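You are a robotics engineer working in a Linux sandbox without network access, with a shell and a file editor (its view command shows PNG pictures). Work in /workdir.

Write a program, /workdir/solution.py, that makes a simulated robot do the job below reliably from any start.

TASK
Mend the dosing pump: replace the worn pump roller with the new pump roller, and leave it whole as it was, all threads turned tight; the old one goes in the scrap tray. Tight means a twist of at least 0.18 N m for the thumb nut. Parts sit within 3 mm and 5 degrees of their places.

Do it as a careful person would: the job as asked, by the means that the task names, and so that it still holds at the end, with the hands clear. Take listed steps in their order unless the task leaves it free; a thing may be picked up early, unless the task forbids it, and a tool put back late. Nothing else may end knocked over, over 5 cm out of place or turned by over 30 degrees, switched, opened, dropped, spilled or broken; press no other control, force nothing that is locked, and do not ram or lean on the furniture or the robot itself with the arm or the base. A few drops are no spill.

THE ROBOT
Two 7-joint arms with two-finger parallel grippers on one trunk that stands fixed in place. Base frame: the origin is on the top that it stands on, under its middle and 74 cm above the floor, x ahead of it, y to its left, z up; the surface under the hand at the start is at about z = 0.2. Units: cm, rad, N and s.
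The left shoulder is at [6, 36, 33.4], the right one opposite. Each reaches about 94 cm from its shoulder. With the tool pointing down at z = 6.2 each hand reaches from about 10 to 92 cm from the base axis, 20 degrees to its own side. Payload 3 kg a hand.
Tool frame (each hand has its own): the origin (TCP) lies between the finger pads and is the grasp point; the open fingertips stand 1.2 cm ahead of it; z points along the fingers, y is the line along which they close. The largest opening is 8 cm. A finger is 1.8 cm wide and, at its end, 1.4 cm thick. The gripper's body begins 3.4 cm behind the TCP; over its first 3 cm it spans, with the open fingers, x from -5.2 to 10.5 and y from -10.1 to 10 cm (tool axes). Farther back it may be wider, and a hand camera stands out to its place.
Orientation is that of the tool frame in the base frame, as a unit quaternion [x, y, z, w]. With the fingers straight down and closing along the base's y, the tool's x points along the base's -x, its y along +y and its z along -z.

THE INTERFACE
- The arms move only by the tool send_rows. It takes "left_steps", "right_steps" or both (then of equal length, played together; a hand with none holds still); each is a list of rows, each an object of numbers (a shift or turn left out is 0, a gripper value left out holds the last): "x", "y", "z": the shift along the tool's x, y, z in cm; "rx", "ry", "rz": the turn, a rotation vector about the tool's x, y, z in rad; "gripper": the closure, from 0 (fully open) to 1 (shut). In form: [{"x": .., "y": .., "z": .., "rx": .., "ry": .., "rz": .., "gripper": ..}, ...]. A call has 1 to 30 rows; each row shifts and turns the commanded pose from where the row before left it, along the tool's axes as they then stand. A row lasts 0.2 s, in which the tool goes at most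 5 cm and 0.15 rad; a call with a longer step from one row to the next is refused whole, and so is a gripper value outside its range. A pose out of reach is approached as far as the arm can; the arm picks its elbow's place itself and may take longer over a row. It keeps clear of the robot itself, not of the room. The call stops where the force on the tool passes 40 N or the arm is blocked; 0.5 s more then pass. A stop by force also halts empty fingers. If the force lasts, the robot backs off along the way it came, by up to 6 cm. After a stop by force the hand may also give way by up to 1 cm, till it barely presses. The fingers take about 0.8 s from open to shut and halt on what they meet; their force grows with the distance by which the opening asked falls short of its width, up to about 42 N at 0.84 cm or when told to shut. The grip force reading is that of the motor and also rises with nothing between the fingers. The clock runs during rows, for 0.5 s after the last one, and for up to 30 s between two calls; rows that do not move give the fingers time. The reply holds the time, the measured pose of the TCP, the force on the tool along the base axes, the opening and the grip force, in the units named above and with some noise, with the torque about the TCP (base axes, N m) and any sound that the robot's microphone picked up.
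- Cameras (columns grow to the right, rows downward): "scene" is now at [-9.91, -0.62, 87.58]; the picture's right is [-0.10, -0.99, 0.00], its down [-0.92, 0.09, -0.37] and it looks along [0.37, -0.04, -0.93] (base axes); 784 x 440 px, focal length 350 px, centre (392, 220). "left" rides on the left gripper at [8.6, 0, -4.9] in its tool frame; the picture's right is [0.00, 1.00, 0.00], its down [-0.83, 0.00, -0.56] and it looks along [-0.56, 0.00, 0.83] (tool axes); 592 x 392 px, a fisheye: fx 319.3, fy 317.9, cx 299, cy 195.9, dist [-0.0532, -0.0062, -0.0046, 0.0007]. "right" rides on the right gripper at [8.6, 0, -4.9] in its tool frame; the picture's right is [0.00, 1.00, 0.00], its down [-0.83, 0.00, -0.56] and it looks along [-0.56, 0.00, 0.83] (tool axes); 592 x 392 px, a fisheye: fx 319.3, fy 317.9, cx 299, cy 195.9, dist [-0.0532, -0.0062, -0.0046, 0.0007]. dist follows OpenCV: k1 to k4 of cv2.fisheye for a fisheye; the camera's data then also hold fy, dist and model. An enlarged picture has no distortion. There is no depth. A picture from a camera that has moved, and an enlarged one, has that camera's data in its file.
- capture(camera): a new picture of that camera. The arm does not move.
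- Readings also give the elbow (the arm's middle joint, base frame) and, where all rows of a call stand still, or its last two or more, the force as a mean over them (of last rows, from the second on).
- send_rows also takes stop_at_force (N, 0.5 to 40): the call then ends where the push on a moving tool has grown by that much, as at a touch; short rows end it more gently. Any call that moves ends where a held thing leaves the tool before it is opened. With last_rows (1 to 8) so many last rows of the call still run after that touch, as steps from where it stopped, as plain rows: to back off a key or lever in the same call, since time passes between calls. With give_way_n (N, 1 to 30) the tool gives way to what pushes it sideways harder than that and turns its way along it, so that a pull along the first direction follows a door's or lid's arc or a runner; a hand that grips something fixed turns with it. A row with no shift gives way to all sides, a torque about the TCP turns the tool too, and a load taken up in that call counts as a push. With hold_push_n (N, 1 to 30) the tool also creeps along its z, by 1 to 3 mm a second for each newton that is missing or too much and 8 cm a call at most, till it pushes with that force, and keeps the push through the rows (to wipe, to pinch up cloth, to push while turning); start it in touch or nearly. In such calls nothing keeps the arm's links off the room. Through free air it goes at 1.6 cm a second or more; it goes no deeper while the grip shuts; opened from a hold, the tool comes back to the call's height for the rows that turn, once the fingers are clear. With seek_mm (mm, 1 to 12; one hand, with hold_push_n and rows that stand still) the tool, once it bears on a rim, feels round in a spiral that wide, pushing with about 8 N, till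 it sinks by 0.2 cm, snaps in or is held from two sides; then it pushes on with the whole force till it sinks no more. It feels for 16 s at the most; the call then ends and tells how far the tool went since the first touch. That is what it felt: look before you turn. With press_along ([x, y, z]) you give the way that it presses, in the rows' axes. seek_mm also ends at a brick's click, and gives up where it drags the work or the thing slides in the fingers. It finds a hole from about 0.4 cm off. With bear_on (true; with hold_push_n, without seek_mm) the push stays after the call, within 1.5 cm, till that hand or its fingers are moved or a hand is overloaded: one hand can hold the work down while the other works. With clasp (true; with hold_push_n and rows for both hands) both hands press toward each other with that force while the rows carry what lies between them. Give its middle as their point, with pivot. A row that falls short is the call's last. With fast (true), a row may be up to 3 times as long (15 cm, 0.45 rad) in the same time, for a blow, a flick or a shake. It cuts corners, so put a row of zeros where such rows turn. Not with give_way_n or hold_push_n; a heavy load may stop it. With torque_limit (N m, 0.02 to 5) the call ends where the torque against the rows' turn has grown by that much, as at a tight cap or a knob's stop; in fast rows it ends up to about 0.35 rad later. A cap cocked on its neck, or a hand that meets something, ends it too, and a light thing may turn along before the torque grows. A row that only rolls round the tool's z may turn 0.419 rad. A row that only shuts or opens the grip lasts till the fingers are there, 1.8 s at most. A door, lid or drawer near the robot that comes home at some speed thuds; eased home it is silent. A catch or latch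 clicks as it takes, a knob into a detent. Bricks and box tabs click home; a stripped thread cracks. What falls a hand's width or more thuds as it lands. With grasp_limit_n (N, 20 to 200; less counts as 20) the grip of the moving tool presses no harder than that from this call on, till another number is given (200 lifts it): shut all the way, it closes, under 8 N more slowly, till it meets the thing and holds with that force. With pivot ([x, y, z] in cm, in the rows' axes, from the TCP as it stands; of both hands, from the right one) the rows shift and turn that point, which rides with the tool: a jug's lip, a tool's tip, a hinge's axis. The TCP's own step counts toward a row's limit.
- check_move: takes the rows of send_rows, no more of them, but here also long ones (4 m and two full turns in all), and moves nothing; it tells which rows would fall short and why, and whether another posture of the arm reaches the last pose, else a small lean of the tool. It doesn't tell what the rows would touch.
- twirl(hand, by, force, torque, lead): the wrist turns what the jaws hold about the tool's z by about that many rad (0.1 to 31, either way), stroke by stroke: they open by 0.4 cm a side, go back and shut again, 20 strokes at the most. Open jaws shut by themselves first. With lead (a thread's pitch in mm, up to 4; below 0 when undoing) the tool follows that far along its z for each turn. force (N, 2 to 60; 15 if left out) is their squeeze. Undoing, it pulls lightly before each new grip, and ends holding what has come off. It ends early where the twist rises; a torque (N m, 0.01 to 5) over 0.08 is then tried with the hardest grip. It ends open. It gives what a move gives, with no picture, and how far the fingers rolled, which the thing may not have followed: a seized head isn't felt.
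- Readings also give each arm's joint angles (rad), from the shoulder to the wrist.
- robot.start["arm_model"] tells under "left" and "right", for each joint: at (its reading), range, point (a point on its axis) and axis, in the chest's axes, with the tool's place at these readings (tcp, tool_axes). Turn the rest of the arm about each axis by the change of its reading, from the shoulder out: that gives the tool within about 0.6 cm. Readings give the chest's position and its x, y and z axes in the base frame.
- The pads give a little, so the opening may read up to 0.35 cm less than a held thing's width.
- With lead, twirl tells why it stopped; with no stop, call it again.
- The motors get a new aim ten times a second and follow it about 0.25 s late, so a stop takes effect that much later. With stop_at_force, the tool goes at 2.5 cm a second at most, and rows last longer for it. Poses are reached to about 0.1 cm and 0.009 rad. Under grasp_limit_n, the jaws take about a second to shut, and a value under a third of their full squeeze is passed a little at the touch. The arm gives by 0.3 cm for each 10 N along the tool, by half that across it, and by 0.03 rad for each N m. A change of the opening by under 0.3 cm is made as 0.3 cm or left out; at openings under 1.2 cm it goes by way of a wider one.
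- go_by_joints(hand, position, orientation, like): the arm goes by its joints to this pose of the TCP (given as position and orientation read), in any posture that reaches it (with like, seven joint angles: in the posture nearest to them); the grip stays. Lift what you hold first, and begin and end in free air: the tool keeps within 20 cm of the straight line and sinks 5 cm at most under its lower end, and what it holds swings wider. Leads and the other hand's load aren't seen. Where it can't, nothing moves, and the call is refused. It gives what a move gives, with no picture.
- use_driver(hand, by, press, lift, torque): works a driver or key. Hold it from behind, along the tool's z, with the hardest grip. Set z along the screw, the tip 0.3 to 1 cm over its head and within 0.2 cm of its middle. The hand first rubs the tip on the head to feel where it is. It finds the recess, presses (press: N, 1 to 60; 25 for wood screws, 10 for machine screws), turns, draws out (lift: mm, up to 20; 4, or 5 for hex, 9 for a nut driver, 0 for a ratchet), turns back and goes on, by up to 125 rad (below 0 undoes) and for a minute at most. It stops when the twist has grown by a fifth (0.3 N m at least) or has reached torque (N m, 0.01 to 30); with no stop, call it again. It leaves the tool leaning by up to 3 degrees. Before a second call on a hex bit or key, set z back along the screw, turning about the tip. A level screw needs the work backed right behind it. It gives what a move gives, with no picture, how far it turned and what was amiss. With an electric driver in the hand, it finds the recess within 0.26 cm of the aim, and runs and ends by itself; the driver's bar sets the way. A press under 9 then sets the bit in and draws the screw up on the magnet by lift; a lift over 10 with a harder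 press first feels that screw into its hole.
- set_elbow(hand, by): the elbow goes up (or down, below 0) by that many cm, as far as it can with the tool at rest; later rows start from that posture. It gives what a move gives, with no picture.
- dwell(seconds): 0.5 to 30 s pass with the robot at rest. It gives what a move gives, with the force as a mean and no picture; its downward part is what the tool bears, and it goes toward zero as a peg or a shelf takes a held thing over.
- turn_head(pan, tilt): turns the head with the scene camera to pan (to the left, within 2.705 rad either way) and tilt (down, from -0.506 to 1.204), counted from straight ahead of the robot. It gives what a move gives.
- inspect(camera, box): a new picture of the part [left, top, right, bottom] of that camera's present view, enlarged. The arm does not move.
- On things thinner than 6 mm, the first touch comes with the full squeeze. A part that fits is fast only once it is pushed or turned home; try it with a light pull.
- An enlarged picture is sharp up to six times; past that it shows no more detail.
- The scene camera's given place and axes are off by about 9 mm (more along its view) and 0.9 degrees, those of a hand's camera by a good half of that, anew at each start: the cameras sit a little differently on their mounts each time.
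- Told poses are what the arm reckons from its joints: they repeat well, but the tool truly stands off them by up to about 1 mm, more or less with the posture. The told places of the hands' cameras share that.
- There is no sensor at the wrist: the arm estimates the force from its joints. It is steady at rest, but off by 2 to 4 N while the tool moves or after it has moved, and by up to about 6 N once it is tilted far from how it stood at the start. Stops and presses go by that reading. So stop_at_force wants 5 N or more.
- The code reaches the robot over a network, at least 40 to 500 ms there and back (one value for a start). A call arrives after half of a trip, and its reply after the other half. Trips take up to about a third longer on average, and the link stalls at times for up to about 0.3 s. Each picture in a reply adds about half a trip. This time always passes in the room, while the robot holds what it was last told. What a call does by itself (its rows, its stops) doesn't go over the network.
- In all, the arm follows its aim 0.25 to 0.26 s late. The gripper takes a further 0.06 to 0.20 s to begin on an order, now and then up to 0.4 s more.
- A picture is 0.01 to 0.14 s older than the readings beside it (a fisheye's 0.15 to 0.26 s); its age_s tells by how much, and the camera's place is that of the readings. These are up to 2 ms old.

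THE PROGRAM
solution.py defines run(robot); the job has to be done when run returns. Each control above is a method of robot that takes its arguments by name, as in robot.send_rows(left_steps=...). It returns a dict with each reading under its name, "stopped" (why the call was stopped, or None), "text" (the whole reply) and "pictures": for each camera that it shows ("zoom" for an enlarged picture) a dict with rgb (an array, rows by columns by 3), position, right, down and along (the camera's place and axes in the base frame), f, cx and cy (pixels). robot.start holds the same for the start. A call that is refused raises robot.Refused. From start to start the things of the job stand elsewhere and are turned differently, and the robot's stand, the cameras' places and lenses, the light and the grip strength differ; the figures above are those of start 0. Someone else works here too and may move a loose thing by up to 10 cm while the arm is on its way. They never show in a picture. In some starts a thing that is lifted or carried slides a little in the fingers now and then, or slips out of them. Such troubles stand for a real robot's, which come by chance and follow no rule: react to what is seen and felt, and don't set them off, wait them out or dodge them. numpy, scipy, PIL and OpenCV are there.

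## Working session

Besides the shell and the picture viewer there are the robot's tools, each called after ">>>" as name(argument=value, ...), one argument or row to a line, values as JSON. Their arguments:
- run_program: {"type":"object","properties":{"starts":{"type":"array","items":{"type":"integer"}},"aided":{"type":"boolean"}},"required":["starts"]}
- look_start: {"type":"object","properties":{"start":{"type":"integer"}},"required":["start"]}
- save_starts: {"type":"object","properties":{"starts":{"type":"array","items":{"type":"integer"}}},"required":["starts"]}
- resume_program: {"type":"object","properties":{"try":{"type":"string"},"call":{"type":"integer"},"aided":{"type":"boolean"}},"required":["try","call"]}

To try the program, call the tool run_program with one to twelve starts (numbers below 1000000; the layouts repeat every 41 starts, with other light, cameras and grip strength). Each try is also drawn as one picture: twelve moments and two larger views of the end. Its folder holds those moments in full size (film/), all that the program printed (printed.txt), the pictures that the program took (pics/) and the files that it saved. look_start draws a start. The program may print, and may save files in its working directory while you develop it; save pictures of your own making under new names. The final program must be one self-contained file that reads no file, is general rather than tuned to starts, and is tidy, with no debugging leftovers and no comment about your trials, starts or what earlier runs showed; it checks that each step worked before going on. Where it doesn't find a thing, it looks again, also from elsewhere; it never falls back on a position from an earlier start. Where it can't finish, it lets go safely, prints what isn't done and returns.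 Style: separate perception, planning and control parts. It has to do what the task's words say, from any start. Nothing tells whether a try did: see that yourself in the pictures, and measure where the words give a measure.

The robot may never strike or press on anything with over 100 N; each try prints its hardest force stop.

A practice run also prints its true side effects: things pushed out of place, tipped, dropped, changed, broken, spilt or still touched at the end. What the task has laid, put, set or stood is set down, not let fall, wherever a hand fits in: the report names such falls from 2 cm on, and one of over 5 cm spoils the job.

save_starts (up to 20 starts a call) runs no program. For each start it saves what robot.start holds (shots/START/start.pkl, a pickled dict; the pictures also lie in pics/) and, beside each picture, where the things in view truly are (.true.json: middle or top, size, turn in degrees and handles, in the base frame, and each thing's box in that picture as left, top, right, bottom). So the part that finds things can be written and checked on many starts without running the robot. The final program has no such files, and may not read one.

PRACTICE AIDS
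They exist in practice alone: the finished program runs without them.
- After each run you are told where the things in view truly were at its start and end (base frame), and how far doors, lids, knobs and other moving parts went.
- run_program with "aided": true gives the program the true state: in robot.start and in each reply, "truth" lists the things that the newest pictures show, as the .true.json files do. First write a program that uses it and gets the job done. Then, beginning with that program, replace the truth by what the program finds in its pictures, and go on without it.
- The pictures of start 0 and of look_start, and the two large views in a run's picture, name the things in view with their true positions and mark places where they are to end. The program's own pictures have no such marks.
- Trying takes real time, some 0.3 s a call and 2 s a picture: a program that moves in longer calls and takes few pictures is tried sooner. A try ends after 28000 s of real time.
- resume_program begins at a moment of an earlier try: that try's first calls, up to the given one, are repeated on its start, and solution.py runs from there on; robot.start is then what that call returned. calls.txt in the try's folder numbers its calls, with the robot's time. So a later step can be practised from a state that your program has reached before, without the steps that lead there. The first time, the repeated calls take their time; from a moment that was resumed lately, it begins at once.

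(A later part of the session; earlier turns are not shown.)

View /tmp/p.png

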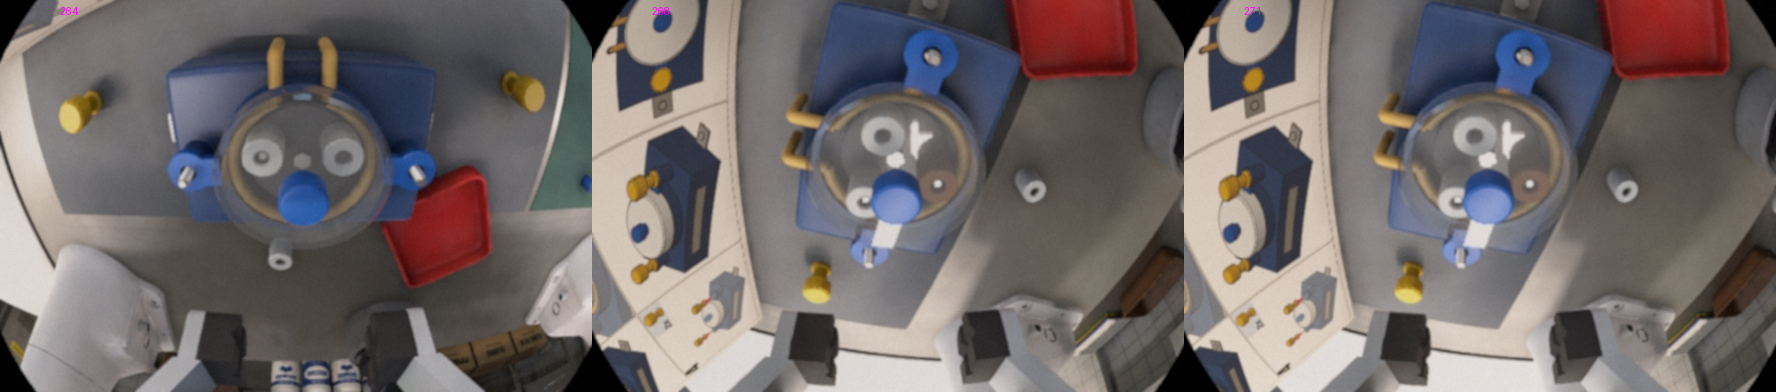

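```bash
cd /workdir && cat src/1_geometry.py src/2_models.py src/3_perception.py
```

```text
"""Mends the dosing pump: nuts and cover off, worn roller into the scrap tray, new roller in, pump closed again.

The file has five parts: geometry, models of the things, perception, planning and control.
Lengths are in cm, angles in rad; a pose is a 4 x 4 matrix, in the base frame unless said otherwise.
"""
from contextlib import suppress
from dataclasses import dataclass, field, replace
from functools import partial
from itertools import islice, product
from typing import NamedTuple

import cv2
import numpy as np
from numpy.lib.stride_tricks import sliding_window_view
from numpy.linalg import inv, norm
from scipy.interpolate import interp1d
from scipy.spatial.distance import cdist
from scipy.spatial.transform import Rotation, Slerp

# ======================================================================================================
# Geometry
# ======================================================================================================

UP = np.array([0.0, 0.0, 1.0])


def unit(vectors):
    return vectors / (norm(vectors, axis=-1, keepdims=True) + 1e-12)


def rotation(vectors):
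    return Rotation.from_rotvec(vectors).as_matrix()


def rotation_vector(poses):
    return Rotation.from_matrix(poses[..., :3, :3]).as_rotvec()


def make_pose(position, axes=np.eye(3)):
    pose = np.zeros(np.shape(axes)[:-2] + (4, 4))
    pose[..., :3, :3], pose[..., :3, 3], pose[..., 3, 3] = axes, position, 1
    return pose


def shift(x=0.0, y=0.0, z=0.0):
    return make_pose([x, y, z])


def turn(x=0.0, y=0.0, z=0.0):
    return make_pose(0, rotation([x, y, z]))


def place_of(poses):
    return poses[..., :3, 3]


def transform(poses, points):
    """The points (n, 3) as carried by a pose, or by each of several poses."""
    return points @ np.swapaxes(poses[..., :3, :3], -1, -2) + poses[..., None, :3, 3]


def lean_of(pose):
    return np.arccos(np.clip(pose[2, 2], -1, 1))


def evenly(count, whole=2 * np.pi):
    return np.arange(count) * whole / count


def lathe(*rings, y=0.0):
    """Points on circles (height, radius) round an upright axis."""
    round_about = np.stack([np.cos(evenly(36)), np.sin(evenly(36)), np.zeros(36)], 1)
    return np.concatenate([radius * round_about + [0, y, height] for height, radius in rings])


def rounded_rectangle(height, half_x, half_y, radius):
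    corner = lathe((height, radius))
    return corner + np.sign(corner + 1e-9) * [half_x - radius, half_y - radius, 0]


def grid(half_span, step):
    """A level square of points round the origin, with x along its columns and -y along its rows."""
    line = np.arange(-round(half_span / step), round(half_span / step) + 1) * step
    x, y = np.meshgrid(line, -line)
    return np.stack([x, y, np.zeros_like(x)], -1)


class Solid(NamedTuple):
    """A box with rounded upright edges; rounded all the way, it is a cylinder."""
    pose: np.ndarray
    half: np.ndarray
    rounding: float
    wall: float                                # if less than its half width, it is hollow

    def moved(self, pose):
        return self._replace(pose=pose @ self.pose)

    def distance(self, points):
        beyond = np.abs((points - place_of(self.pose)) @ self.pose[:3, :3]) - self.half
        aside = corner_distance(beyond[..., 0] + self.rounding, beyond[..., 1] + self.rounding) - self.rounding
        return corner_distance(np.maximum(aside, -aside - self.wall), beyond[..., 2])


def corner_distance(a, b):
    return np.sqrt(np.maximum(a, 0) ** 2 + np.maximum(b, 0) ** 2) + np.minimum(np.maximum(a, b), 0)


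def box(half_x, half_y, foot, top, x=0.0, y=0.0, rounding=0.0, wall=np.inf):
    return Solid(shift(x, y, (foot + top) / 2), np.array([half_x, half_y, (top - foot) / 2]), rounding, wall)


def cylinder(radius, foot, top, x=0.0, y=0.0, wall=np.inf):
    return box(radius, radius, foot, top, x, y, radius, wall)


# ======================================================================================================
# Models of the things
# ======================================================================================================

BENCH = 0.2                                    # height of the mat that the job stands on


def hue(*shares):
    """A colour, as a function that tells how much each pixel is of it, whatever the light."""
    def likeness(rgb):
        found = (rgb + 2) / (rgb + 2).sum(-1, keepdims=True)
        return np.clip(1.25 - norm(found - np.float32(shares), axis=-1) / 0.2, 0, 1)
    return likeness


def lightness(rgb):
    return 1.5 * np.log(rgb.sum(-1) + 60)


def warmth(rgb):
    return 2 * np.log((rgb[..., 0] + 30) / (rgb[..., 2] + 30))


YELLOW, BLUE = hue(0.52, 0.42, 0.06), hue(0.10, 0.28, 0.62)
BROWN, RED = hue(0.52, 0.30, 0.18), hue(0.72, 0.14, 0.14)
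CREAM = warmth
PALE = lightness                               # may be lighter or darker than what lies behind it


@dataclass(eq=False)
class Shape:
    """What a thing looks like and how it is handled. Its origin is the middle of its foot."""
    pieces: list                               # (colour, points): convex bodies that make up the outline
    solids: list                               # what the robot has to keep clear of
    rests: list                                # the poses that it takes on a level top at height 0
    grain: float                               # size of a pixel when searching for it
    circles: list = field(default_factory=list)  # (colour, points, +1 on an upper / -1 on a lower face)
    sure: float = 0.52                         # the score that nothing else reaches from close by
    width: float = 0.0                         # where the fingers take it
    waist: float = 0.0                         # height of the middle of what the fingers take
    grip: float = 0.0                          # height of the TCP when it is taken from above
    reversible: bool = False                   # the same either way up

    def __post_init__(self):
        points = np.concatenate([points for _, points in self.pieces])
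        self.colours = list(dict.fromkeys(colour for colour, _ in self.pieces + [c[:2] for c in self.circles]))
        self.points = points
        self.height = np.ptp(points[:, 2])
        self.middle = (points.min(0) + points.max(0)) / 2
        self.radius = norm(points - self.middle, axis=1).max()

    def middle_at(self, pose):
        return pose[:3, :3] @ self.middle + place_of(pose)

    def top_at(self, pose):
        return np.append(self.middle_at(pose)[:2], transform(pose, self.points)[:, 2].max())


def on_bench(point):
    return np.append(point[:2], BENCH)


def round_about(point):
    """The point and six more, a hand's span away all round it."""
    return [point, *(point + lathe((0, 18))[::6])]


def turned(pose, count, whole=2 * np.pi):
    return [turn(z=angle) @ pose for angle in evenly(count, whole)]


def roller_shape(colour, sure):
    return Shape(
        pieces=[(colour, lathe((0, 0.95), (0.05, 1.0), (2.15, 1.0), (2.2, 0.95)))],
        circles=[(PALE, lathe((1.1 + side * depth, radius)), side) for side in (-1, 1)
                 for depth, radius in ((0.97, 0.31), (1.1, 0.97))],
        solids=[cylinder(1.0, 0, 2.2)],
        rests=[np.eye(4)] + turned(shift(-1.1, 0, 1.0) @ turn(y=np.pi / 2), 12, np.pi),
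        grain=0.1, sure=sure, width=2.0, waist=1.1, grip=2.4, reversible=True)


STUDS = [shift(0, 6, 7.1), shift(0, -6, 7.1)]  # the seats of the nuts and of the cover on the pump
COVER_SEAT = shift(z=6.6)
ROTOR_TOP, STUD_TOP, PIN_CIRCLE = 5.6, 8.3, 2.2
PIN = cylinder(0.25, 0, 2.1)
TRAY_FLOOR = 0.35

NEW_ROLLER, WORN_ROLLER = roller_shape(PALE, 0.68), roller_shape(BROWN, 0.5)
NUT = Shape(
    pieces=[(YELLOW, lathe((0, 0.98), (0.34, 0.98))), (YELLOW, lathe((0.34, 0.65), (1.96, 0.65))),
            (YELLOW, lathe((1.96, 1.12), (2.11, 1.275), (3.45, 1.275), (3.6, 1.11)))],
    solids=[cylinder(0.98, 0, 3.6), cylinder(1.28, 2.0, 3.6)],
    rests=[np.eye(4), shift(z=3.6) @ turn(y=np.pi)] + turned(shift(-1.8, 0, 0.97) @ turn(y=1.44), 24),
    grain=0.14, width=2.52, waist=2.8, grip=3.1)
KNOB = (BLUE, lathe((2.3, 1.09), (3.45, 1.09), (3.56, 1.04), (3.6, 0.94)))
COVER = Shape(
    pieces=[KNOB] + [(BLUE, lathe((0, 1.2), (0.5, 1.2), y=y)) for y in (-6, 6)]
    + [(BLUE, np.array(list(product((-0.8, 0.8), (4.3 * side, 6 * side), (0, 0.5))))) for side in (-1, 1)],
    solids=[cylinder(4.35, 0, 2.0), box(1.2, 7.2, 0, 0.5, rounding=1.2), cylinder(1.1, 2.0, 3.6)],
    rests=turned(np.eye(4), 30, np.pi), grain=0.25, width=2.16, waist=3.0, grip=3.45)
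PUMP = Shape(
    pieces=[(colour, transform(stud, points)) for stud in STUDS for colour, points in NUT.pieces]
    + [(BLUE, transform(COVER_SEAT, KNOB[1]))],
    solids=[box(5.0, 7.3, 0, 5.0, rounding=0.4), box(1.5, 9.8, -1, 0.7), box(1.5, 1.7, 0, 6.7, x=5.3),
            cylinder(4.35, 0, ROTOR_TOP), cylinder(4.35, 0, 6.6, wall=1.1)]
    + [cylinder(radius, 0, top, y=y) for y in (-6, 6) for radius, top in ((0.9, 6.6), (0.3, STUD_TOP))],
    rests=turned(np.eye(4), 36, np.pi), grain=0.3)
TRAY = Shape(
    pieces=[(RED, np.concatenate([rounded_rectangle(0, 4.3, 5.05, 1.0), rounded_rectangle(2.1, 4.65, 5.4, 1.2)]))],
    solids=[box(4.3, 5.05, 0, TRAY_FLOOR, rounding=1.0), box(4.65, 5.4, 0, 2.2, rounding=1.0, wall=0.5)],
    rests=turned(np.eye(4), 24, np.pi), grain=0.35)
BOARD = turn(y=0.52)                           # a leaflet is a board that leans back from its lower edge
SHEET, HEM = (transform(BOARD, np.array(list(product([0], (-21, 21), (0, top))))) for top in (30.5, 5))
LEAFLET = Shape(
    pieces=[(CREAM, SHEET), (PALE, SHEET)],
    solids=[box(3.5, 21.5, 0, 31, x=3).moved(BOARD), box(5, 21.5, 0, 16, x=15)],
    rests=turned(np.eye(4), 120), grain=0.5)
LEAFLET_HEM = Shape(pieces=[(CREAM, HEM), (PALE, HEM)], solids=[], rests=[], grain=0.3)


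# ======================================================================================================
# Perception
# ======================================================================================================

LEVEL = np.array([1, 1, 0, 0, 0, 0.2])         # how far a fit may shift along and turn about each axis
RESTING = np.array([1, 1, 0.1, 0.02, 0.02, 0.3])
LOOSE = np.array([1, 1, 0.15, 0.06, 0.06, 0.3])
SLID = np.array([0.15, 0.03, 0.15, 0, 0, 0.05])
SWIVELLED = np.array([0.15, 0.03, 0.15, 0.005, 0.08, 0.05])
SHIFTED = np.array([2, 2, 2, 0, 0, 0.03])
TO_AND_FRO = np.array([2, 0, 0, 0, 0, 0.03])
FREE = np.array([1, 1, 1, 0.3, 0.3, 0.3])
MOUNT_PLAY = np.array([0.6, 0.6, 1.0, 0.012, 0.012, 0.012, 0.012])


@dataclass
class View:
    """A picture and the camera that took it."""
    rgb: np.ndarray
    pose: np.ndarray
    focal: np.ndarray
    centre: np.ndarray
    fisheye: list = None

    @classmethod
    def of(cls, picture):
        axes = np.transpose([picture["right"], picture["down"], picture["along"]])
        return cls(np.float32(picture["rgb"]), make_pose(picture["position"], axes),
                   np.array([picture["f"], picture.get("fy", picture["f"])]),
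                   np.array([picture["cx"], picture["cy"]]) - 0.5, picture.get("dist"))

    @property
    def eye(self):
        return place_of(self.pose)

    def corrected(self, mount):
        """The view with the camera's error (shift, turn, share of focal length) taken out."""
        return replace(self, pose=self.pose @ make_pose(mount[:3], rotation(mount[3:6])),
                       focal=self.focal * (1 + mount[6]))

    def project(self, points):
        rays = (points - self.eye) @ self.pose[:3, :3]
        angle = np.minimum(np.arctan2(norm(rays[..., :2], axis=-1, keepdims=True), rays[..., 2:]), 1.5)
        radius = np.tan(angle) if self.fisheye is None else angle * np.polyval([*self.fisheye[::-1], 1], angle ** 2)
        return unit(rays[..., :2]) * radius * self.focal + self.centre

    def shows(self, points, border=0):
        pixels = self.project(points)
        return ((pixels > border) & (pixels < np.array(self.rgb.shape[1::-1]) - 1 - border)).all(-1)

    def sample(self, pixels):
        return cv2.remap(self.rgb, np.float32(pixels), None, cv2.INTER_LINEAR, borderMode=cv2.BORDER_REPLICATE)

    def from_above(self, middle, half_span, grain):
        """The picture as if the camera looked straight down, true to scale at the height of `middle`."""
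        points = middle + grid(half_span, grain)
        offset = (self.eye - points[0, 0]) / grain
        return View(self.sample(self.project(points)), make_pose(self.eye) @ turn(x=np.pi),
                    np.full(2, offset[2]), offset[:2] * [1, -1])


class Outline(NamedTuple):
    points: np.ndarray                         # in the shape's own frame
    pixels: np.ndarray
    normals: np.ndarray                        # outward, in the picture
    colours: np.ndarray                        # indices into the shape's colours


class Sighting(NamedTuple):
    score: float
    pose: np.ndarray


def outline(view, shape, pose):
    """Evenly spaced points on the edges that the shape shows at this pose."""
    eye = transform(inv(pose), view.eye[None])[0]
    facing = [(colour, points) for colour, points, side in shape.circles if side * unit(eye - points[0])[2] > 0.3]
    spacing = 1.5 * shape.grain * view.focal[0] / norm(eye - shape.middle)
    loops, hulls = [], []
    for colour, points in shape.pieces + facing:
        pixels = view.project(transform(pose, points))
        order = cv2.convexHull(np.float32(pixels), returnPoints=False)[:, 0]
        after = np.roll(order, -1)
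        sides = pixels[after] - pixels[order]
        normals = unit(sides[:, ::-1] * [1, -1])
        way = np.append(0, np.cumsum(norm(sides, axis=1) + 1e-6))
        at = np.interp(evenly(np.clip(int(way[-1] / spacing), 4, 200), way[-1]), way, np.arange(len(way)))
        side, share = at.astype(int), at[:, None] % 1
        spaced = [values[order[side]] * (1 - share) + values[after[side]] * share for values in (points, pixels)]
        labels = [np.full(len(at), label) for label in (shape.colours.index(colour), len(loops))]
        loops.append((*spaced, normals[side], *labels))
        hulls.append((normals, (normals * pixels[order]).sum(1)))
    points, pixels, normals, colours, loop = map(np.concatenate, zip(*loops))
    keep = np.ones(len(points), bool)
    for index, (outward, offsets) in enumerate(hulls[:len(shape.pieces)]):
        outside = (pixels @ outward.T - offsets).max(1)
        apart = (loop == index) | (colours != shape.colours.index(shape.pieces[index][0]))
        keep &= np.where(loop < len(shape.pieces), apart | (outside > 0.4 * spacing), outside < -0.4 * spacing)
    return Outline(points[keep], pixels[keep], normals[keep], colours[keep])


def edge_field(rgb, colour):
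    """Edges as complex numbers of size 0 to 1 that point out of the colour; for PALE the angle is doubled."""
    smooth = cv2.GaussianBlur(colour(rgb), (0, 0), 0.9)
    slope = -(cv2.Sobel(smooth, -1, 1, 0) + 1j * cv2.Sobel(smooth, -1, 0, 1)) / 8
    size = np.abs(slope) + 1e-6
    return (slope / size) ** (2 if colour is PALE else 1) * size / np.hypot(size, 0.06)


def search(view, shape, middle, half_span, rests=None, least=0.3):
    """Rough sightings, best first, of the shape resting on a level square round `middle`."""
    middle = middle + shape.middle[2] * UP
    above = view.eye[2] - middle[2]
    if above < 1.5 * shape.height:
        return []
    tile = int(np.clip(4 * above / shape.height, 8, 60)) // 2 * 2 + 1
    border = int(2.2 * shape.radius / shape.grain) + tile
    flat = view.from_above(middle, half_span + border * shape.grain, shape.grain)
    ground = middle - shape.middle[2] * UP + grid(half_span + border * shape.grain, shape.grain)
    fields = np.stack([edge_field(flat.rgb, colour) for colour in shape.colours])
    fields = np.complex64(fields * view.shows(ground + shape.middle[2] * UP))
    windows = sliding_window_view(fields, (tile, tile), axis=(1, 2))
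    powers = np.array([2 if colour is PALE else 1 for colour in shape.colours])
    to_edge = cv2.distanceTransform(np.uint8(np.abs(fields[0]) < 0.7), cv2.DIST_C, 3)
    sightings = []
    for row, column in product(range(border + tile // 4, len(ground) - border + tile // 2, tile), repeat=2):
        if to_edge[row, column] > tile / 2 + shape.radius / shape.grain:
            continue
        for rest in rests or shape.rests:
            edges = outline(flat, shape, make_pose(ground[row, column]) @ rest)
            left, top = np.clip(np.rint(edges.pixels).astype(int) - tile // 2, 0, windows.shape[1] - 1).T
            wanted = np.complex64((edges.normals @ [1, -1j]) ** powers[edges.colours])
            scores = np.tensordot(wanted, windows[edges.colours, top, left], 1).real / len(wanted)
            down, right = np.array(np.unravel_index(scores.argmax(), scores.shape)) - tile // 2
            if scores.max() > least:
                sightings.append(Sighting(scores.max(), make_pose(ground[row + down, column + right]) @ rest))
    return best_first(sightings)


def distinct(sightings, shape, each=1):
    """The sightings, with at most `each` of them for one and the same place."""
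    kept = []
    for sighting in sightings:
        middle = shape.middle_at(sighting.pose)
        if sum(norm(shape.middle_at(other.pose) - middle) < shape.radius for other in kept) < each:
            kept.append(sighting)
            yield sighting


def find_edges(view, shape, pose, reach):
    """The outline moved onto the picture's edges within `reach` cm, and how clear each is (0 to 1)."""
    edges = outline(view, shape, pose)
    reach = max(reach * view.focal[0] / norm(view.eye - shape.middle_at(pose)), 1.0)
    steps = np.arange(-round(4 * reach) - 8, round(4 * reach) + 9) / 4
    across = edges.pixels[:, None] + steps[:, None] * edges.normals[:, None]
    along = edges.normals[:, None, ::-1] * [1, -1]
    before, middle, after = (view.sample(across + side * along) for side in (-1, 0, 1))
    profile = (before + middle + after) / 3
    change = norm(profile[:, 4:-12] - profile[:, 12:-4], axis=-1)
    straight = change ** 2 / (change ** 2 + 2 * norm((after - before)[:, 8:-8], axis=-1) ** 2 + 4)
    contrast = np.zeros_like(change)
    for index, colour in enumerate(shape.colours):
        tones = colour(profile[edges.colours == index])
        fall = tones[:, :-16] - tones[:, 16:]
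        contrast[edges.colours == index] = np.clip(np.abs(fall) / 0.15 if colour is PALE else fall / 0.35, 0, 1)
    peak = np.pad((change[:, 1:-1] >= change[:, :-2]) & (change[:, 1:-1] >= change[:, 2:]), ((0, 0), (1, 1)))
    clarity = peak * contrast * straight
    best = (clarity * np.sqrt(change) * np.exp(-0.5 * (steps[8:-8] / reach) ** 2)).argmax(1)
    each = np.arange(len(best))
    return (edges._replace(pixels=across[each, best + 8]),
            clarity[each, best] * view.shows(transform(pose, edges.points), 3))


def fit_edges(shape, arrangement, play, reach):
    """Finds the values, each of about the size in `play`, at which the shape's edges match the pictures.

    `arrangement(values)` gives pairs of a view and the shape's pose in it. Returns the values and a score.
    """
    values = np.zeros(len(play))
    for reach in np.geomspace(reach, 0.8 * shape.grain, 7):
        found = [find_edges(view, shape, pose, reach) for view, pose in arrangement(values * play)]

        def misfit(trial):
            return np.concatenate([((view.project(transform(pose, edges.points)) - edges.pixels) * edges.normals).sum(1)
                                   for (view, pose), (edges, _) in zip(arrangement(trial * play), found)])

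        errors, clarity = misfit(values), np.concatenate([clarity for _, clarity in found]) + 1e-6
        slopes = np.array([(misfit(values + nudge) - errors) / 1e-3 for nudge in 1e-3 * np.eye(len(play))])
        step = np.zeros(len(play))
        for _ in range(6):
            left = errors + step @ slopes
            usual = max(np.average(np.sqrt(np.abs(left)), weights=clarity ** 2) ** 2, 0.3)
            weighted = slopes * clarity ** 2 / (1 + (left / (1.5 * usual)) ** 2) / (4 * usual) ** 2
            step = np.linalg.solve(weighted @ slopes.T + np.eye(len(play)), -weighted @ errors - values)
        values += step
    return values * play, np.mean([match(view, shape, pose) for view, pose in arrangement(values * play)])


def match(view, shape, pose):
    """The share of the shape's edges that the picture shows right where they should be."""
    return find_edges(view, shape, pose, 0.8 * shape.grain)[1].mean()


def nudged(shape, pose, values, axes=np.eye(3)):
    about = make_pose(shape.middle_at(pose), axes)
    return about @ make_pose(values[:3], rotation(values[3:])) @ inv(about) @ pose


def refine(views, shape, pose, play, reach=None, axes=np.eye(3)):
    """Fits a roughly known pose to the views; `play` counts along and about `axes`."""
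    values, score = fit_edges(shape, lambda values: product(views, [nudged(shape, pose, values, axes)]),
                              play, reach or 3 * shape.grain)
    return Sighting(score, nudged(shape, pose, values, axes))


def fit_askew(views, shape, sightings):
    """Fits a thing that may lie any way, by refining poses scattered round the best sightings so far."""
    random = np.random.default_rng(0)
    for _ in range(120):
        sightings = best_first(sightings)[:5]
        pose = sightings[random.integers(len(sightings))].pose
        tipped = pose @ shift(z=shape.waist) @ turn(*random.normal(0, 0.3, 3)) @ shift(z=-shape.waist)
        nearer = random.normal(0, 1.2) * unit(views[0].eye - place_of(pose))
        sightings.append(refine(views, shape, make_pose(nearer) @ tipped, FREE, 6 * shape.grain))
    return best_of(sightings)


def best_first(sightings):
    return sorted(sightings, key=lambda sighting: -sighting.score)


def best_of(sightings):
    return max(sightings, key=lambda sighting: sighting.score, default=Sighting(0.0, None))


def spot(view, shape, middle, half_span, play=RESTING, rests=None, possible=bool):
    """The best sighting in one view of a thing that rests near `middle`."""
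    rough = filter(possible, search(view, shape, middle, half_span, rests))
    return best_of(refine([view], shape, sighting.pose, play) for sighting in islice(distinct(rough, shape, 2), 4))


def is_promising(sighting, shape, near):
    """Whether a sighting from afar is clear, and close enough to where the thing is expected."""
    return sighting.score > 0.85 * shape.sure and norm(place_of(sighting.pose) - near) < 30


def is_white(view, shape, pose):
    """Whether the inside of the outline is colourless and light."""
    pixels = outline(view, shape, pose).pixels
    inside = view.sample((0.75 * pixels + 0.25 * pixels.mean(0))[None])[0]
    return is_grey(inside).mean() > 0.8 and np.percentile(inside, 80) > 0.9 * min(np.median(view.rgb), 150)


def is_grey(rgb):
    return np.ptp(rgb, axis=-1) < 0.3 * rgb.max(-1) + 8


def settled(views, shape, pose, before):
    """The fitted pose made unique: upright if it nearly is, and turned as before or with its y level."""
    if shape.reversible and lean_of(pose) > np.pi / 2:
        pose = pose @ shift(z=shape.height) @ turn(y=np.pi)
    if lean_of(pose) < 0.08:
        upright = nudged(shape, pose, np.append(np.zeros(3), np.cross(pose[:3, 2], UP)))
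        pose = refine(views, shape, upright, LEVEL + [0, 0, 1, 0, 0, 0]).pose
    if shape in (COVER, TRAY):
        return max(pose, pose @ turn(z=np.pi), key=lambda option: option[:3, 1] @ before[:3, 1])
    return pose @ turn(z=np.arctan2(pose[2, 1], pose[2, 0]))


def calibrate(views, shape, pose):
    """The error of a hand's camera and the true sighting, from views of a thing that rests near the pose."""
    foot = on_bench(place_of(pose))
    system, offsets = [0.01 * np.eye(5)], [np.zeros(5)]
    for view in views:
        score, appears = best_of(spot(view, shape, foot + rise * UP, 4, SHIFTED, [make_pose(-foot) @ pose])
                                 for rise in (-1.5, 0, 1.5))
        if appears is not None:
            system.append(score ** 4 * np.hstack([-view.pose[:3, :3], np.eye(3, 2)]))
            offsets.append(score ** 4 * (shape.middle_at(appears) - shape.middle_at(pose)))
    rough = np.linalg.lstsq(np.concatenate(system), np.concatenate(offsets), rcond=None)[0]
    mount, pose = np.append(rough[:3], np.zeros(4)), shift(*rough[3:]) @ pose

    def arrangement(values):
        return [(view.corrected(mount + values[:7]), nudged(shape, pose, values[7:])) for view in views]

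    values, score = fit_edges(shape, arrangement, np.append(MOUNT_PLAY, LEVEL), 0.7)
    return mount + values[:7], Sighting(score, nudged(shape, pose, values[7:]))


def refine_leaflet(views, pose):
    """The leaflet's pose, set right by its lower edge if the views from close by show that."""
    flat = [view.from_above(place_of(pose), 26, 0.2) for view in views]
    best = best_of(refine(flat, LEAFLET_HEM, pose @ shift(back), TO_AND_FRO, 2.5, pose[:3, :3])
                   for back in (-3, -1.5, 0, 1.5))
    return best.pose if best.score > 0.11 else pose


def coloured_points(view, middle, half_span):
    """The points of a level square at which the view shows something other than the grey of the bench."""
    points = middle + grid(half_span, 0.5)
    rgb = view.sample(view.project(points)) + 20
    shares = rgb / rgb.sum(-1, keepdims=True)
    coloured = norm((shares - np.median(shares, (0, 1))) * [1, 2, 1], axis=-1) > 0.06
    return points[cv2.medianBlur(np.uint8(coloured & view.shows(points)), 3) > 0]


def bare_radius(view, points):
    """How far round each of the points on the bench the view shows it bare."""
    middle, half_span, grain = points.mean(0), np.ptp(points, axis=0).max() / 2 + 8, 0.25
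    flat = view.from_above(middle, half_span, grain)
    bare = is_grey(flat.rgb) & (np.abs(edge_field(flat.rgb, PALE)) < 0.75) & view.shows(middle + grid(half_span, grain))
    columns, rows = np.rint(flat.project(points)).astype(int).T
    return grain * cv2.distanceTransform(np.uint8(bare), cv2.DIST_L2, 3)[rows, columns]
```

```bash
cd /workdir && cat src/4_planning.py
```

```text
# ======================================================================================================
# Planning
# ======================================================================================================

FINGERS_DOWN = turn(y=np.pi)
SPINS = np.array(turned(np.eye(4), 24))
CAMERA_IN_HAND = np.array([[8.6, 0.0, -4.9]])
HOVER = 3.2                                    # a grasp or a set-down begins this far above its place
FINGER_ROOM = 1.2                              # the jaws open by this much more than a thing's width
EASY_REACH = 73.0                              # further from its shoulder, an arm that points down is nearly stretched
ARM_MARGIN = 1.2                               # the robot keeps its own parts this far apart
EFFORT = np.array([0.2, 0.2, 0.2, 0.2, 0.5, 0.2, 0.2])  # what speaks against turning each joint by 1 rad
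REST_POSTURE = np.array([0, -0.2, 0, 2.1, 0, 1.24, -0.8])
HEAD = np.array([-10.0, 0.0, 88.0])
CAMERA_POST = cylinder(6.0, 0, 70).moved(turn(y=-0.2))


def balls_in_box(low, high, radius):
    """Rows (x, y, z, radius) of overlapping balls that fill a box."""
    lines = [np.linspace(a + radius, b - radius, int(np.ceil((b - a - 2.01 * radius) / (1.5 * radius))) + 1)
             for a, b in zip(low, high)]
    return np.array(list(product(*lines, [radius])))


def balls_along(start, end, radius):
    middles = np.linspace(start, end, int(norm(np.subtract(end, start)) / (0.8 * radius)) + 2)
    return np.column_stack([middles, np.full(len(middles), radius)])


HAND_BODY = np.concatenate([
    balls_in_box((-2.6, -10.4, -6.6), (2.6, 10.4, -3.4), 1.6),
    balls_in_box((-3.3, -10.9, -12.2), (3.3, 10.9, -5.6), 3.3),
    balls_in_box((-5.8, -2.2, -8.6), (-2.4, 2.2, -4.1), 1.3),
    balls_along((3.0, 0, -9.8), (8.0, 0, -7.5), 1.2), [(9.0, 0, -6.7, 2.5)]])
FINGER = np.concatenate([balls_in_box((-0.9, 0, -1.0), (0.9, 1.4, 1.2), 0.4),
                         balls_in_box((-1.0, 0.2, -3.4), (1.0, 2.6, -0.4), 1.0)])


def hand_balls(opening, load=None, held=None):
    """The hand in the tool frame, with the shape `load` at the pose `held` in it."""
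    finger = FINGER + [0, opening / 2, 0, 0]
    balls = [HAND_BODY, finger, finger * [1, -1, 1, 1]]
    for solid in load.solids if load else []:
        for side in (-1, 1):
            rim = rounded_rectangle(side * solid.half[2], *solid.half[:2], solid.rounding)[::3]
            balls.append(np.pad(transform(held @ solid.pose, rim), ((0, 0), (0, 1))))
    return np.concatenate(balls)


def angle_about(axis, start, end):
    return np.arctan2(np.cross(start, end) @ axis, (start * end).sum(-1) - (start @ axis) * (end @ axis))


def two_turns(first, second, start, end, branch):
    """The angles about two crossing axes that take `start` to `end`; NaN where there are none."""
    cos, normal = first @ second, np.cross(first, second)
    a = (cos * (start @ second) - end @ first) / (cos ** 2 - 1)
    b = (cos * (end @ first) - start @ second) / (cos ** 2 - 1)
    with np.errstate(invalid="ignore"):
        c = branch * np.sqrt((1 - a ** 2 - b ** 2 - 2 * a * b * cos) / (normal @ normal))
    between = np.outer(a, first) + np.outer(b, second) + np.outer(c, normal)
    return angle_about(first, between, end), angle_about(second, start, between)


class Arm:
    """The kinematics and the bulk of one arm."""

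    def __init__(self, start, side):
        model = start["arm_model"][side]
        chest = make_pose(start["chest position"], np.transpose(start["chest axes"]))
        self.zero = np.array(model["at"])
        self.low, self.high = np.transpose(model["range"])
        self.points = transform(chest, np.array(model["point"]))
        self.axes = unit(model["axis"] @ chest[:3, :3].T)
        self.tool_at_zero = chest @ make_pose(model["tcp"], Rotation.from_matrix(model["tool_axes"]).inv().as_matrix())
        self.shoulder, self.elbow, self.wrist = shoulder, elbow, wrist = self.points[1::2]
        foot = shoulder * [1, 1, 0]
        self.trunk = np.concatenate([balls_along(foot, foot - [8, 0, 0], 10), balls_along(foot, foot + 16 * UP, 9.2),
                                     balls_along(foot + 22 * UP, shoulder, 6.8)])
        flange, crown = transform(self.tool_at_zero, np.array([[0, 0, -14.0], [0, 0, -25.0]]))
        self.limbs = [
            (1, balls_along(shoulder - 7 * self.axes[1], shoulder + 7 * self.axes[1], 6.8)),
            (3, balls_along(shoulder, elbow, 7.5)),
            (4, balls_along(elbow - 6 * self.axes[3], elbow + 6 * self.axes[3], 6.5)),
            (4, balls_along(elbow, (elbow + wrist) / 2, 6.0)),
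            (5, balls_along((elbow + 2 * wrist) / 3, wrist, 6.0)),
            (5, balls_along(wrist + 7.5 * self.axes[5], (wrist + elbow) / 2 + 4 * self.axes[5], 5.5)),
            (6, balls_along(flange, crown, 5.2)),
            (7, balls_along(*transform(self.tool_at_zero, np.array([[0, -3.0, -13.0], [0, -6.0, -13.0]])), 3.8))]

    def spin(self, joint, by):
        return rotation(np.outer(np.nan_to_num(by), self.axes[joint]))

    def links(self, postures):
        """How each link, from the base to the hand, has moved from its place at `zero`."""
        moves = [np.eye(4)]
        for joint, point in enumerate(self.points):
            spin = self.spin(joint, postures[:, joint] - self.zero[joint])
            moves.append(moves[-1] @ make_pose(point - spin @ point, spin))
        return moves

    def tool(self, postures):
        return self.links(postures)[-1] @ self.tool_at_zero

    def balls(self, postures, hand, first_link=1):
        """The middles (posture, ball, 3) and the radii of the balls that make up the arm and the hand."""
        moves = self.links(postures)
        parts = [(moves[link], balls) for link, balls in self.limbs if link >= first_link]
        parts.append((moves[-1] @ self.tool_at_zero, hand))
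        return (np.concatenate([transform(move, balls[:, :3]) for move, balls in parts], 1),
                np.concatenate([balls[:, 3] for _, balls in parts]))

    def postures(self, pose):
        """The postures that reach the pose, for closely spaced angles of the last joint."""
        rolls = np.arange(self.low[6], self.high[6], 0.05) - self.zero[6]
        by7, wrist_branch, shoulder_branch = np.array(list(product(rolls, (-1, 1), (-1, 1)))).T
        unroll = self.spin(6, -by7)
        link6 = pose @ inv(self.tool_at_zero) @ make_pose(self.points[6] - unroll @ self.points[6], unroll)
        back = transform(inv(link6), self.shoulder[None])[:, 0] - self.wrist
        upper, lower = self.shoulder - self.elbow, self.wrist - self.elbow
        with np.errstate(invalid="ignore"):
            bend = np.arccos((upper @ upper + lower @ lower - (back ** 2).sum(1)) / (2 * norm(upper) * norm(lower)))
        bend_at_zero = angle_about(self.axes[3], lower, upper)
        by4 = bend_at_zero - np.sign(bend_at_zero) * bend
        by5, by6 = two_turns(*self.axes[4:6], unit(back), unit(upper @ self.spin(3, by4) - lower), wrist_branch)
        link3 = link6[:, :3, :3] @ inv(self.spin(3, by4) @ self.spin(4, by5) @ self.spin(5, by6))
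        by1, by2 = two_turns(*self.axes[:2], self.axes[2], link3 @ self.axes[2], shoulder_branch)
        twist = inv(self.spin(0, by1) @ self.spin(1, by2)) @ link3
        by3 = angle_about(self.axes[2], self.axes[3], twist @ self.axes[3])
        postures = self.zero + np.stack([by1, by2, by3, by4, by5, by6, by7], 1)
        postures = self.low + (postures[np.isfinite(postures).all(1)] - self.low) % (2 * np.pi)
        return postures[self.slack(postures).min(1) > 0.02]

    def slack(self, postures):
        return np.minimum(postures - self.low, self.high - postures)

    def strain(self, postures):
        """How awkward each posture is: joints near their ends, a twisted upper arm, the wrist at the shoulder."""
        return (8 * (np.maximum(0.5 - self.slack(postures), 0) ** 2).sum(1) + 0.5 * np.abs(postures[:, 2])
                + 25 * np.maximum(postures[:, 3] - 2.75, 0))

    def free_roll(self, posture, way):
        """How far the tool can roll this way about its z before the last joint comes within 1 rad of its end."""
        rises = way * self.axes[6] @ self.tool_at_zero[:3, 2] > 0
        return abs((self.high if rises else self.low)[6] - posture[6]) - 1

    def track(self, postures, poses):
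        """The postures nearest to the given ones that reach the poses, or None if one falls short."""
        for _ in range(25):
            moves = self.links(postures)
            tool = moves[-1] @ self.tool_at_zero
            error = np.hstack([(place_of(poses) - place_of(tool)) / 30, rotation_vector(poses @ inv(tool))])
            if np.abs(error).max() < 0.005:
                return postures
            axes = np.stack([move[:, :3, :3] @ axis for move, axis in zip(moves[1:], self.axes)], 1)
            points = np.concatenate([transform(move, point[None]) for move, point in zip(moves[1:], self.points)], 1)
            rates = np.concatenate([np.cross(axes, place_of(tool)[:, None] - points) / 30, axes], 2)
            step = (error[:, None] @ np.linalg.pinv(rates))[:, 0]
            postures = np.clip(postures + np.clip(step, -0.3, 0.3), self.low, self.high)
        return None


@dataclass
class Obstacles:
    """All that is in the way. Beyond `examined` cm from `middle`, tall things are taken to stand."""
    solids: list
    balls: np.ndarray
    middle: np.ndarray
    examined: float

    def to_things(self, points):
        flat = points.reshape(-1, 3)
        distances = [(cdist(flat, self.balls[:, :3]) - self.balls[:, 3]).min(1)]
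        return np.min(distances + [solid.distance(flat) for solid in self.solids], 0).reshape(points.shape[:-1])

    def distance(self, points):
        beyond = norm((points - self.middle)[..., :2], axis=-1) - self.examined
        return np.minimum(self.to_things(points), points[..., 2] - np.clip(2 * beyond, BENCH, 30))

    def room(self, balls, poses):
        return (self.distance(transform(poses, balls[:, :3])) - balls[:, 3]).min(-1)

    def admit(self, shape, pose):
        """Whether a thing can have this pose without being inside something else."""
        return ((shape is TRAY or self.to_things(shape.middle_at(pose)) > -0.45)
                and np.mean(self.to_things(transform(pose, shape.points)) < -0.2) < 0.1)

    def roomy(self, shape, places):
        """Those of the places at which a thing has a finger's width to spare all round."""
        good = self.to_things(transform(places.poses, shape.points[::6])).min(1) > 1.5
        return Places(places.poses[good], places.costs[good])

    def in_sight(self, points, eyes):
        """Whether nothing stands between each point and its eye."""
        ways = unit(eyes - points)
        return (self.to_things(np.linspace(points + ways, eyes - 5 * ways, 50)) > 0).all(0)


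class Stance(NamedTuple):
    cost: float
    pose: np.ndarray                           # of the tool at work
    posture: np.ndarray                        # from which the tool goes there in a straight line


def raised(poses, by):
    """The tool poses moved up, as nearly as that goes without a shift along the jaws."""
    jaws = poses[..., :3, 1]
    return make_pose(place_of(poses) + by * unit(UP - jaws * jaws[..., 2:]), poses[..., :3, :3])


def between(start, end, step):
    return np.linspace(start, end, int(np.abs(end - start).max() / step) + 2)


@dataclass
class Planner:
    """Plans for one arm, from its present posture and with the hand as it now is."""
    arm: Arm
    posture: np.ndarray
    hand: np.ndarray
    obstacles: Obstacles
    missed: np.ndarray                         # postures that the arm has failed to get to

    def room(self, postures, hand):
        """The least distance of the arm from everything, its own trunk included, at each posture."""
        middles, radii = self.arm.balls(postures, hand, first_link=4)
        moves = self.arm.links(postures)
        own = [(moves[0], self.arm.trunk)] + [(moves[link], balls) for link, balls in self.arm.limbs[:2]]
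        rooms = [(self.obstacles.distance(middles) - radii).min(1)]
        for (move, balls), first_link in zip(own, (5, 5, 6)):
            outer, outer_radii = self.arm.balls(postures, HAND_BODY, first_link)
            gaps = cdist(transform(inv(move), outer).reshape(-1, 3), balls[:, :3]) - balls[:, 3] - ARM_MARGIN
            rooms.append((gaps.min(1).reshape(len(postures), -1) - outer_radii).min(1))
        return np.min(rooms, 0)

    def stance(self, poses, hand, hover=0.0, least_room=0.05, costs=0.0, choice=12):
        """The best of the tool poses that the arm reaches, from `hover` above; None if there is none."""
        clear = (transform(poses, hand[:, :3])[..., 2] - hand[:, 3]).min(1) > BENCH + least_room
        poses, costs = poses[clear], np.broadcast_to(costs, len(clear))[clear]
        if not clear.any():
            return None
        rooms = np.min([self.obstacles.room(hand, raised(poses, by)) for by in {0, hover / 2, hover}], 0)
        here = self.arm.tool(self.posture[None])[0]
        costs = (costs + 1.5 * np.maximum(2.5 - self.obstacles.room(HAND_BODY, poses), 0)
                 + 2 * np.maximum(1 - rooms, 0) + 10 * np.maximum(0.1 - rooms, 0))
        order = np.argsort(costs + 0.2 * norm(rotation_vector(poses @ inv(here)), axis=1))
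        options = (self.reach(poses[i], hover, costs[i]) for i in order if rooms[i] > least_room)
        return min(islice(filter(None, options), choice), key=lambda stance: stance.cost, default=None)

    def reach(self, pose, hover, cost):
        """The stance for one tool pose, in the best posture that has room; None if there is none."""
        at_work = self.arm.postures(pose)
        above = self.arm.postures(raised(pose, hover)) if hover and len(at_work) else at_work
        gaps = cdist(above, at_work)
        near = gaps.min(1, initial=np.inf) < 0.5
        if not near.any():
            return None
        above, at_work = above[near], at_work[gaps[near].argmin(1)]
        costs = (cost + np.maximum(self.arm.strain(above), self.arm.strain(at_work)) + norm(above - at_work, axis=1)
                 + np.abs(above - self.posture) @ EFFORT
                 + sum((cdist(above[:, :joints], self.missed[:, :joints]) < 0.6).sum(1) for joints in (6, 7)))
        for best in np.split(costs.argsort()[::3], [4, 16]):
            if len(best):
                rooms = self.room(np.concatenate([above[best], at_work[best]]), HAND_BODY).reshape(2, -1).min(0)
                totals = np.where(rooms > 0.05, costs[best] + np.maximum(3 - rooms, 0), np.inf)
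                if totals.min() < np.inf:
                    return Stance(totals.min(), pose, above[best[totals.argmin()]])
        return None

    def passage_test(self, goal, margin):
        """A test for paths to the goal: they keep the margin, or what room there is near their ends."""
        ends = np.array([self.posture, goal])
        at_ends = self.room(ends, self.hand) - 0.3

        def is_free(postures):
            needed = np.minimum((at_ends + 3 * cdist(postures, ends)).min(1), margin)
            return (self.room(postures, self.hand) > needed).all()
        return is_free

    def straight_way(self, goal):
        """Tool poses that go up, across and down to the goal posture, as low as is safe; or None."""
        is_free = self.passage_test(goal, 1.2)
        start, end = place_of(self.arm.tool(np.array([self.posture, goal])))
        count = int(max(norm(end - start), np.abs(goal - self.posture).max() / 0.07)) + 2
        crossing = np.linspace(self.posture, goal, count)
        for rise in (0, 1, 2, 4, 6, 9, 13, 18):
            over = [np.append(point[:2], max(start[2], end[2]) + rise) for point in (start, end)]
            climb, descent = between(start, over[0], 1.0), between(over[1], end, 1.0)
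            guesses = np.pad(crossing, ((len(climb), len(descent)), (0, 0)), "edge")
            poses = make_pose(np.concatenate([climb, np.linspace(*over, count), descent]),
                              self.arm.tool(guesses)[:, :3, :3])
            postures = self.arm.track(guesses, poses)
            if postures is None or np.abs(np.diff(postures, axis=0)).max() > 0.2:
                return None
            if is_free(postures):
                return poses
        return None

    def joint_way(self, goal, rise, random):
        """Postures that lead to the goal by free, even turns of the joints (two random trees), if any do.

        The tool goes no more than `rise` cm above the higher end of the way.
        """
        is_free = self.passage_test(goal, 2.0)
        ceiling = self.arm.tool(np.array([self.posture, goal]))[:, 2, 3].max() + rise

        def joined(start, end):
            return (self.arm.tool(between(start, end, 0.25))[:, 2, 3].max() < ceiling
                    and all(is_free(between(start, end, step)) for step in (0.25, 0.03)))

        trees = [[[self.posture]], [[goal]]]
        way = [self.posture, goal] if joined(self.posture, goal) else None
        for attempt in range(50 * rise):
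            if way:
                break
            tree, other = trees[attempt % 2], trees[1 - attempt % 2]
            branch = tree[random.integers(len(tree))]
            tip = np.clip(branch[-1] + random.normal(0, 0.3, 7), self.arm.low + 0.03, self.arm.high - 0.03)
            if joined(branch[-1], tip):
                tree.append(branch + [tip])
                nearest = min(other, key=lambda branch: norm(branch[-1] - tip))
                if joined(tip, nearest[-1]):
                    way = (tree[-1] + nearest[::-1])[::-1 if attempt % 2 else 1]
        if not way:
            return []
        way = np.concatenate([between(start, end, 0.15) for start, end in zip(way, way[1:])])
        steps, at = [], 0
        while at < len(way) - 1:
            onward = next((i for i in range(len(way) - 1, at + 1, -1) if joined(way[at], way[i])), at + 1)
            steps.extend(between(way[at], way[onward], 0.6)[1:])
            at = onward
        return steps

    def viewpoint(self, point, heights, unlike=()):
        """A stance from which the hand's camera sees the point, from another side than the eyes `unlike`."""
        slants = [(0, np.eye(4))] + [(1.0, turn(y=lean)) for lean in (-0.3, 0.3)]
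        options = list(product(enumerate(heights), (0, 4, -4), slants, SPINS))
        poses = np.array([make_pose(point) @ spin @ slant @ shift(aside, 0, height) @ FINGERS_DOWN
                          for (_, height), aside, (_, slant), spin in options])
        costs = np.array([0.6 * rank + 0.2 * abs(aside) + cost for (rank, _), aside, (cost, _), _ in options])
        eyes = transform(poses, CAMERA_IN_HAND)[:, 0]
        directions = unit(eyes - point)
        good = self.obstacles.in_sight(point, eyes) & (directions[:, 2] > 0.65)
        for eye in unlike:
            costs += 10 * np.maximum(0.65 - norm(directions - unit(eye - point), axis=1), 0)
        return self.stance(poses[good], self.hand, least_room=0.8, costs=costs[good])

    def out_of_the_way(self, point):
        """A posture at rest that leaves the point to the other arm and to the head's view; None if it is left."""
        bearings = np.arange(self.arm.low[0] + 0.1, self.arm.high[0], 0.1)
        postures = REST_POSTURE + np.outer(bearings, np.eye(7)[0])
        postures = np.vstack([self.posture, postures[self.room(postures, HAND_BODY) > 2]])
        middles, radii = self.arm.balls(postures, HAND_BODY[::6])
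        gaps = np.where(middles[..., 2] < 55, norm((middles - point)[..., :2], axis=-1) - radii, np.inf)
        off_sight = norm(np.cross(middles - point, unit(HEAD - point)), axis=-1) - radii
        costs = ((np.maximum(1 - np.minimum(gaps / 45, off_sight / 15), 0) ** 2).sum(1)
                 + 0.5 * np.maximum(15 - gaps.min(1), 0) + 0.1 * np.abs(postures - self.posture).max(1))
        return postures[costs.argmin()] if costs.min() < costs[0] - 0.15 else None


def symmetries(shape):
    """The turns that leave a thing as it is."""
    if shape is COVER:
        return np.eye(4)[None]
    flipped = [shift(z=shape.height) @ turn(y=np.pi) @ SPINS] if shape.reversible else []
    return np.concatenate([SPINS] + flipped)


def grips(shape):
    """Pairs of the tool's pose on a thing and the width between the jaws, best first."""
    from_above = shift(z=shape.grip) @ FINGERS_DOWN
    if shape is COVER:
        return [(spin @ from_above, shape.width) for spin in sorted(SPINS, key=lambda spin: abs(spin[0, 1]))]
    leaning = [from_above @ turn(y=lean) for lean in (0, -0.2, 0.2)]
    slanted = [shift(z=shape.waist) @ FINGERS_DOWN @ turn(y=side * slant) @ shift(z=-back)
               for slant in np.radians([20, 27, 35, 45, 55, 65, 90, 120])
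               for back in (0.2, 0.6, (shape.grip - shape.waist) * abs(np.cos(slant))) for side in (-1, 1)]
    anyhow = [(shift(z=shape.height / 2) @ turn(y=np.pi / 2) @ turn(z=side * skew) @ turn(y=lean) @ shift(z=-0.5),
               shape.height * np.sin(skew) + shape.width * abs(np.cos(skew)))
              for lean in (0, -0.45, 0.45) for skew in np.radians([90, 20, 160, 70, 110, 45, 135]) for side in (-1, 1)]
    return [(grip, shape.width) for grip in leaning + slanted] + anyhow


def sways(thing):
    """How the jaws may lean to one side as they shut; a small thing on the bench simply leans along."""
    loose = thing.shape is not COVER and thing.shape.middle_at(thing.pose)[2] < 3
    return np.array([turn(x=lean) for lean in ((0, -0.15, 0.15) if loose else (0,))])


class Places(NamedTuple):
    """Poses at which a thing may be put down, and what speaks against each."""
    poses: np.ndarray
    costs: np.ndarray


def attitudes(shape, lying=False):
    """The ways to set a thing down on a level top at the origin: upright or nearly, or else on its side along x."""
    if lying:
        poses = shape.rests[-1] @ symmetries(shape)[::3]
        return Places(poses, np.zeros(len(poses)))
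    leans = {COVER: [0], NUT: [0, -0.15, 0.15]}.get(shape, [0, -0.17, 0.17, -0.35, 0.35])
    poses = np.concatenate([SPINS @ shift(z=abs(lean)) @ turn(y=lean) for lean in leans])
    return Places(poses, np.repeat(25 * np.abs(leans), len(SPINS)))


def onward_grips(shape, lying):
    """The tool poses that take a thing on from such an attitude: from above, or so that it can be stood up."""
    if not lying:
        return SPINS @ grips(shape)[0][0]
    balls = hand_balls(shape.width + FINGER_ROOM)

    def above_ground(poses):
        return poses[(transform(poses, balls[:, :3])[..., 2] - balls[:, 3]).min(1) > 0.1]

    return np.concatenate([above_ground(attitudes(shape, lying).poses @ grip) for grip, width in grips(shape)
                           if width == shape.width and len(above_ground(attitudes(shape).poses @ grip))])


def spread_over(frames, places):
    """The places as they lie in each of the frames, which have costs of their own."""
    return Places((np.reshape(frames.poses, (-1, 1, 4, 4)) @ places.poses).reshape(-1, 4, 4),
                  np.add.outer(frames.costs, places.costs).ravel())


@dataclass(eq=False)
class Thing:
    name: str
    shape: Shape
    pose: np.ndarray = None                    # None while it is held or has to be looked for
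    last: np.ndarray = None                    # the last pose that it was known to have


class Scene:
    """What is known of the things on the bench."""

    def __init__(self):
        self.pump, self.leaflet = Thing("pump", PUMP), Thing("leaflet", LEAFLET)
        self.tray, self.cover = Thing("scrap tray", TRAY), Thing("cover", COVER)
        self.new_roller, self.worn_roller = Thing("new roller", NEW_ROLLER), Thing("worn roller", WORN_ROLLER)
        self.nuts = [Thing("first thumb nut", NUT), Thing("second thumb nut", NUT)]
        self.loose = [self.tray, self.cover, self.new_roller, self.worn_roller, *self.nuts]
        self.rotor = []                        # solids inside the pump
        self.examined = 38.0
        self.spots = self.bare = None          # points on the bench, and how far round each it was seen bare
        self.clutter = np.zeros((0, 3))        # points on the bench at which something coloured was seen

    @property
    def middle(self):
        return place_of(self.pump.pose)

    def obstacles(self, balls, without=None):
        things = [thing for thing in [self.pump, self.leaflet, *self.loose] if thing.pose is not None]
        solids = [solid.moved(thing.pose) for thing in things if thing is not without for solid in thing.shape.solids]
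        if self.leaflet.pose is None:
            return Obstacles([CAMERA_POST], balls, np.zeros(3), 0.0)
        return Obstacles(solids + self.rotor + [CAMERA_POST], balls, self.middle, self.examined)

    def free_spots(self, thing, obstacles, arms):
        """Bare spots near the pump, off the arms' bases and in reach of the first arm, each with its cost."""
        size = thing.shape.radius
        room = obstacles.to_things(self.spots + 0.5 * UP) - size
        away = norm(self.spots - self.middle, axis=1)
        costs = (0.1 * away + 0.5 * np.maximum(5 - room, 0)
                 + 4 * np.maximum(1 - self.bare / size, 0) + 100 * (room < 0.1 * (9 - size) ** 2 - 1))
        costs += 2 * np.maximum(size + 1 - cdist(self.spots, self.clutter).min(1, initial=np.inf), 0)
        reaches = cdist([arm.shoulder[:2] for arm in arms], self.spots[:, :2])
        costs += 0.5 * np.maximum(26 - reaches.min(0), 0) + 0.1 * np.maximum(38 - reaches[0], 0)
        costs += np.maximum(reaches[0] - EASY_REACH, 0) + 0.5 * np.maximum(away - 24, 0)
        chosen = []
        for index in costs.argsort():
            if costs[index] < 100 and (norm(self.spots[chosen] - self.spots[index], axis=1) > 3.5).all():
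                chosen.append(index)
                yield self.spots[index], costs[index]

    def give_up_spot(self, point):
        elsewhere = norm(self.spots - point, axis=1) > 3
        self.spots, self.bare = self.spots[elsewhere], self.bare[elsewhere]

    def screwed_on(self, thing):
        offsets = place_of(thing.pose) - place_of(self.pump.pose @ STUDS)
        return thing.shape is NUT and norm(offsets / [0.5, 0.5, 1.5], axis=1).min() < 1

    def in_tray(self, thing):
        offset = place_of(inv(self.tray.pose) @ make_pose(thing.shape.middle_at(thing.pose)))
        return (np.abs(offset) < [4.0, 4.7, 2.0]).all()
```

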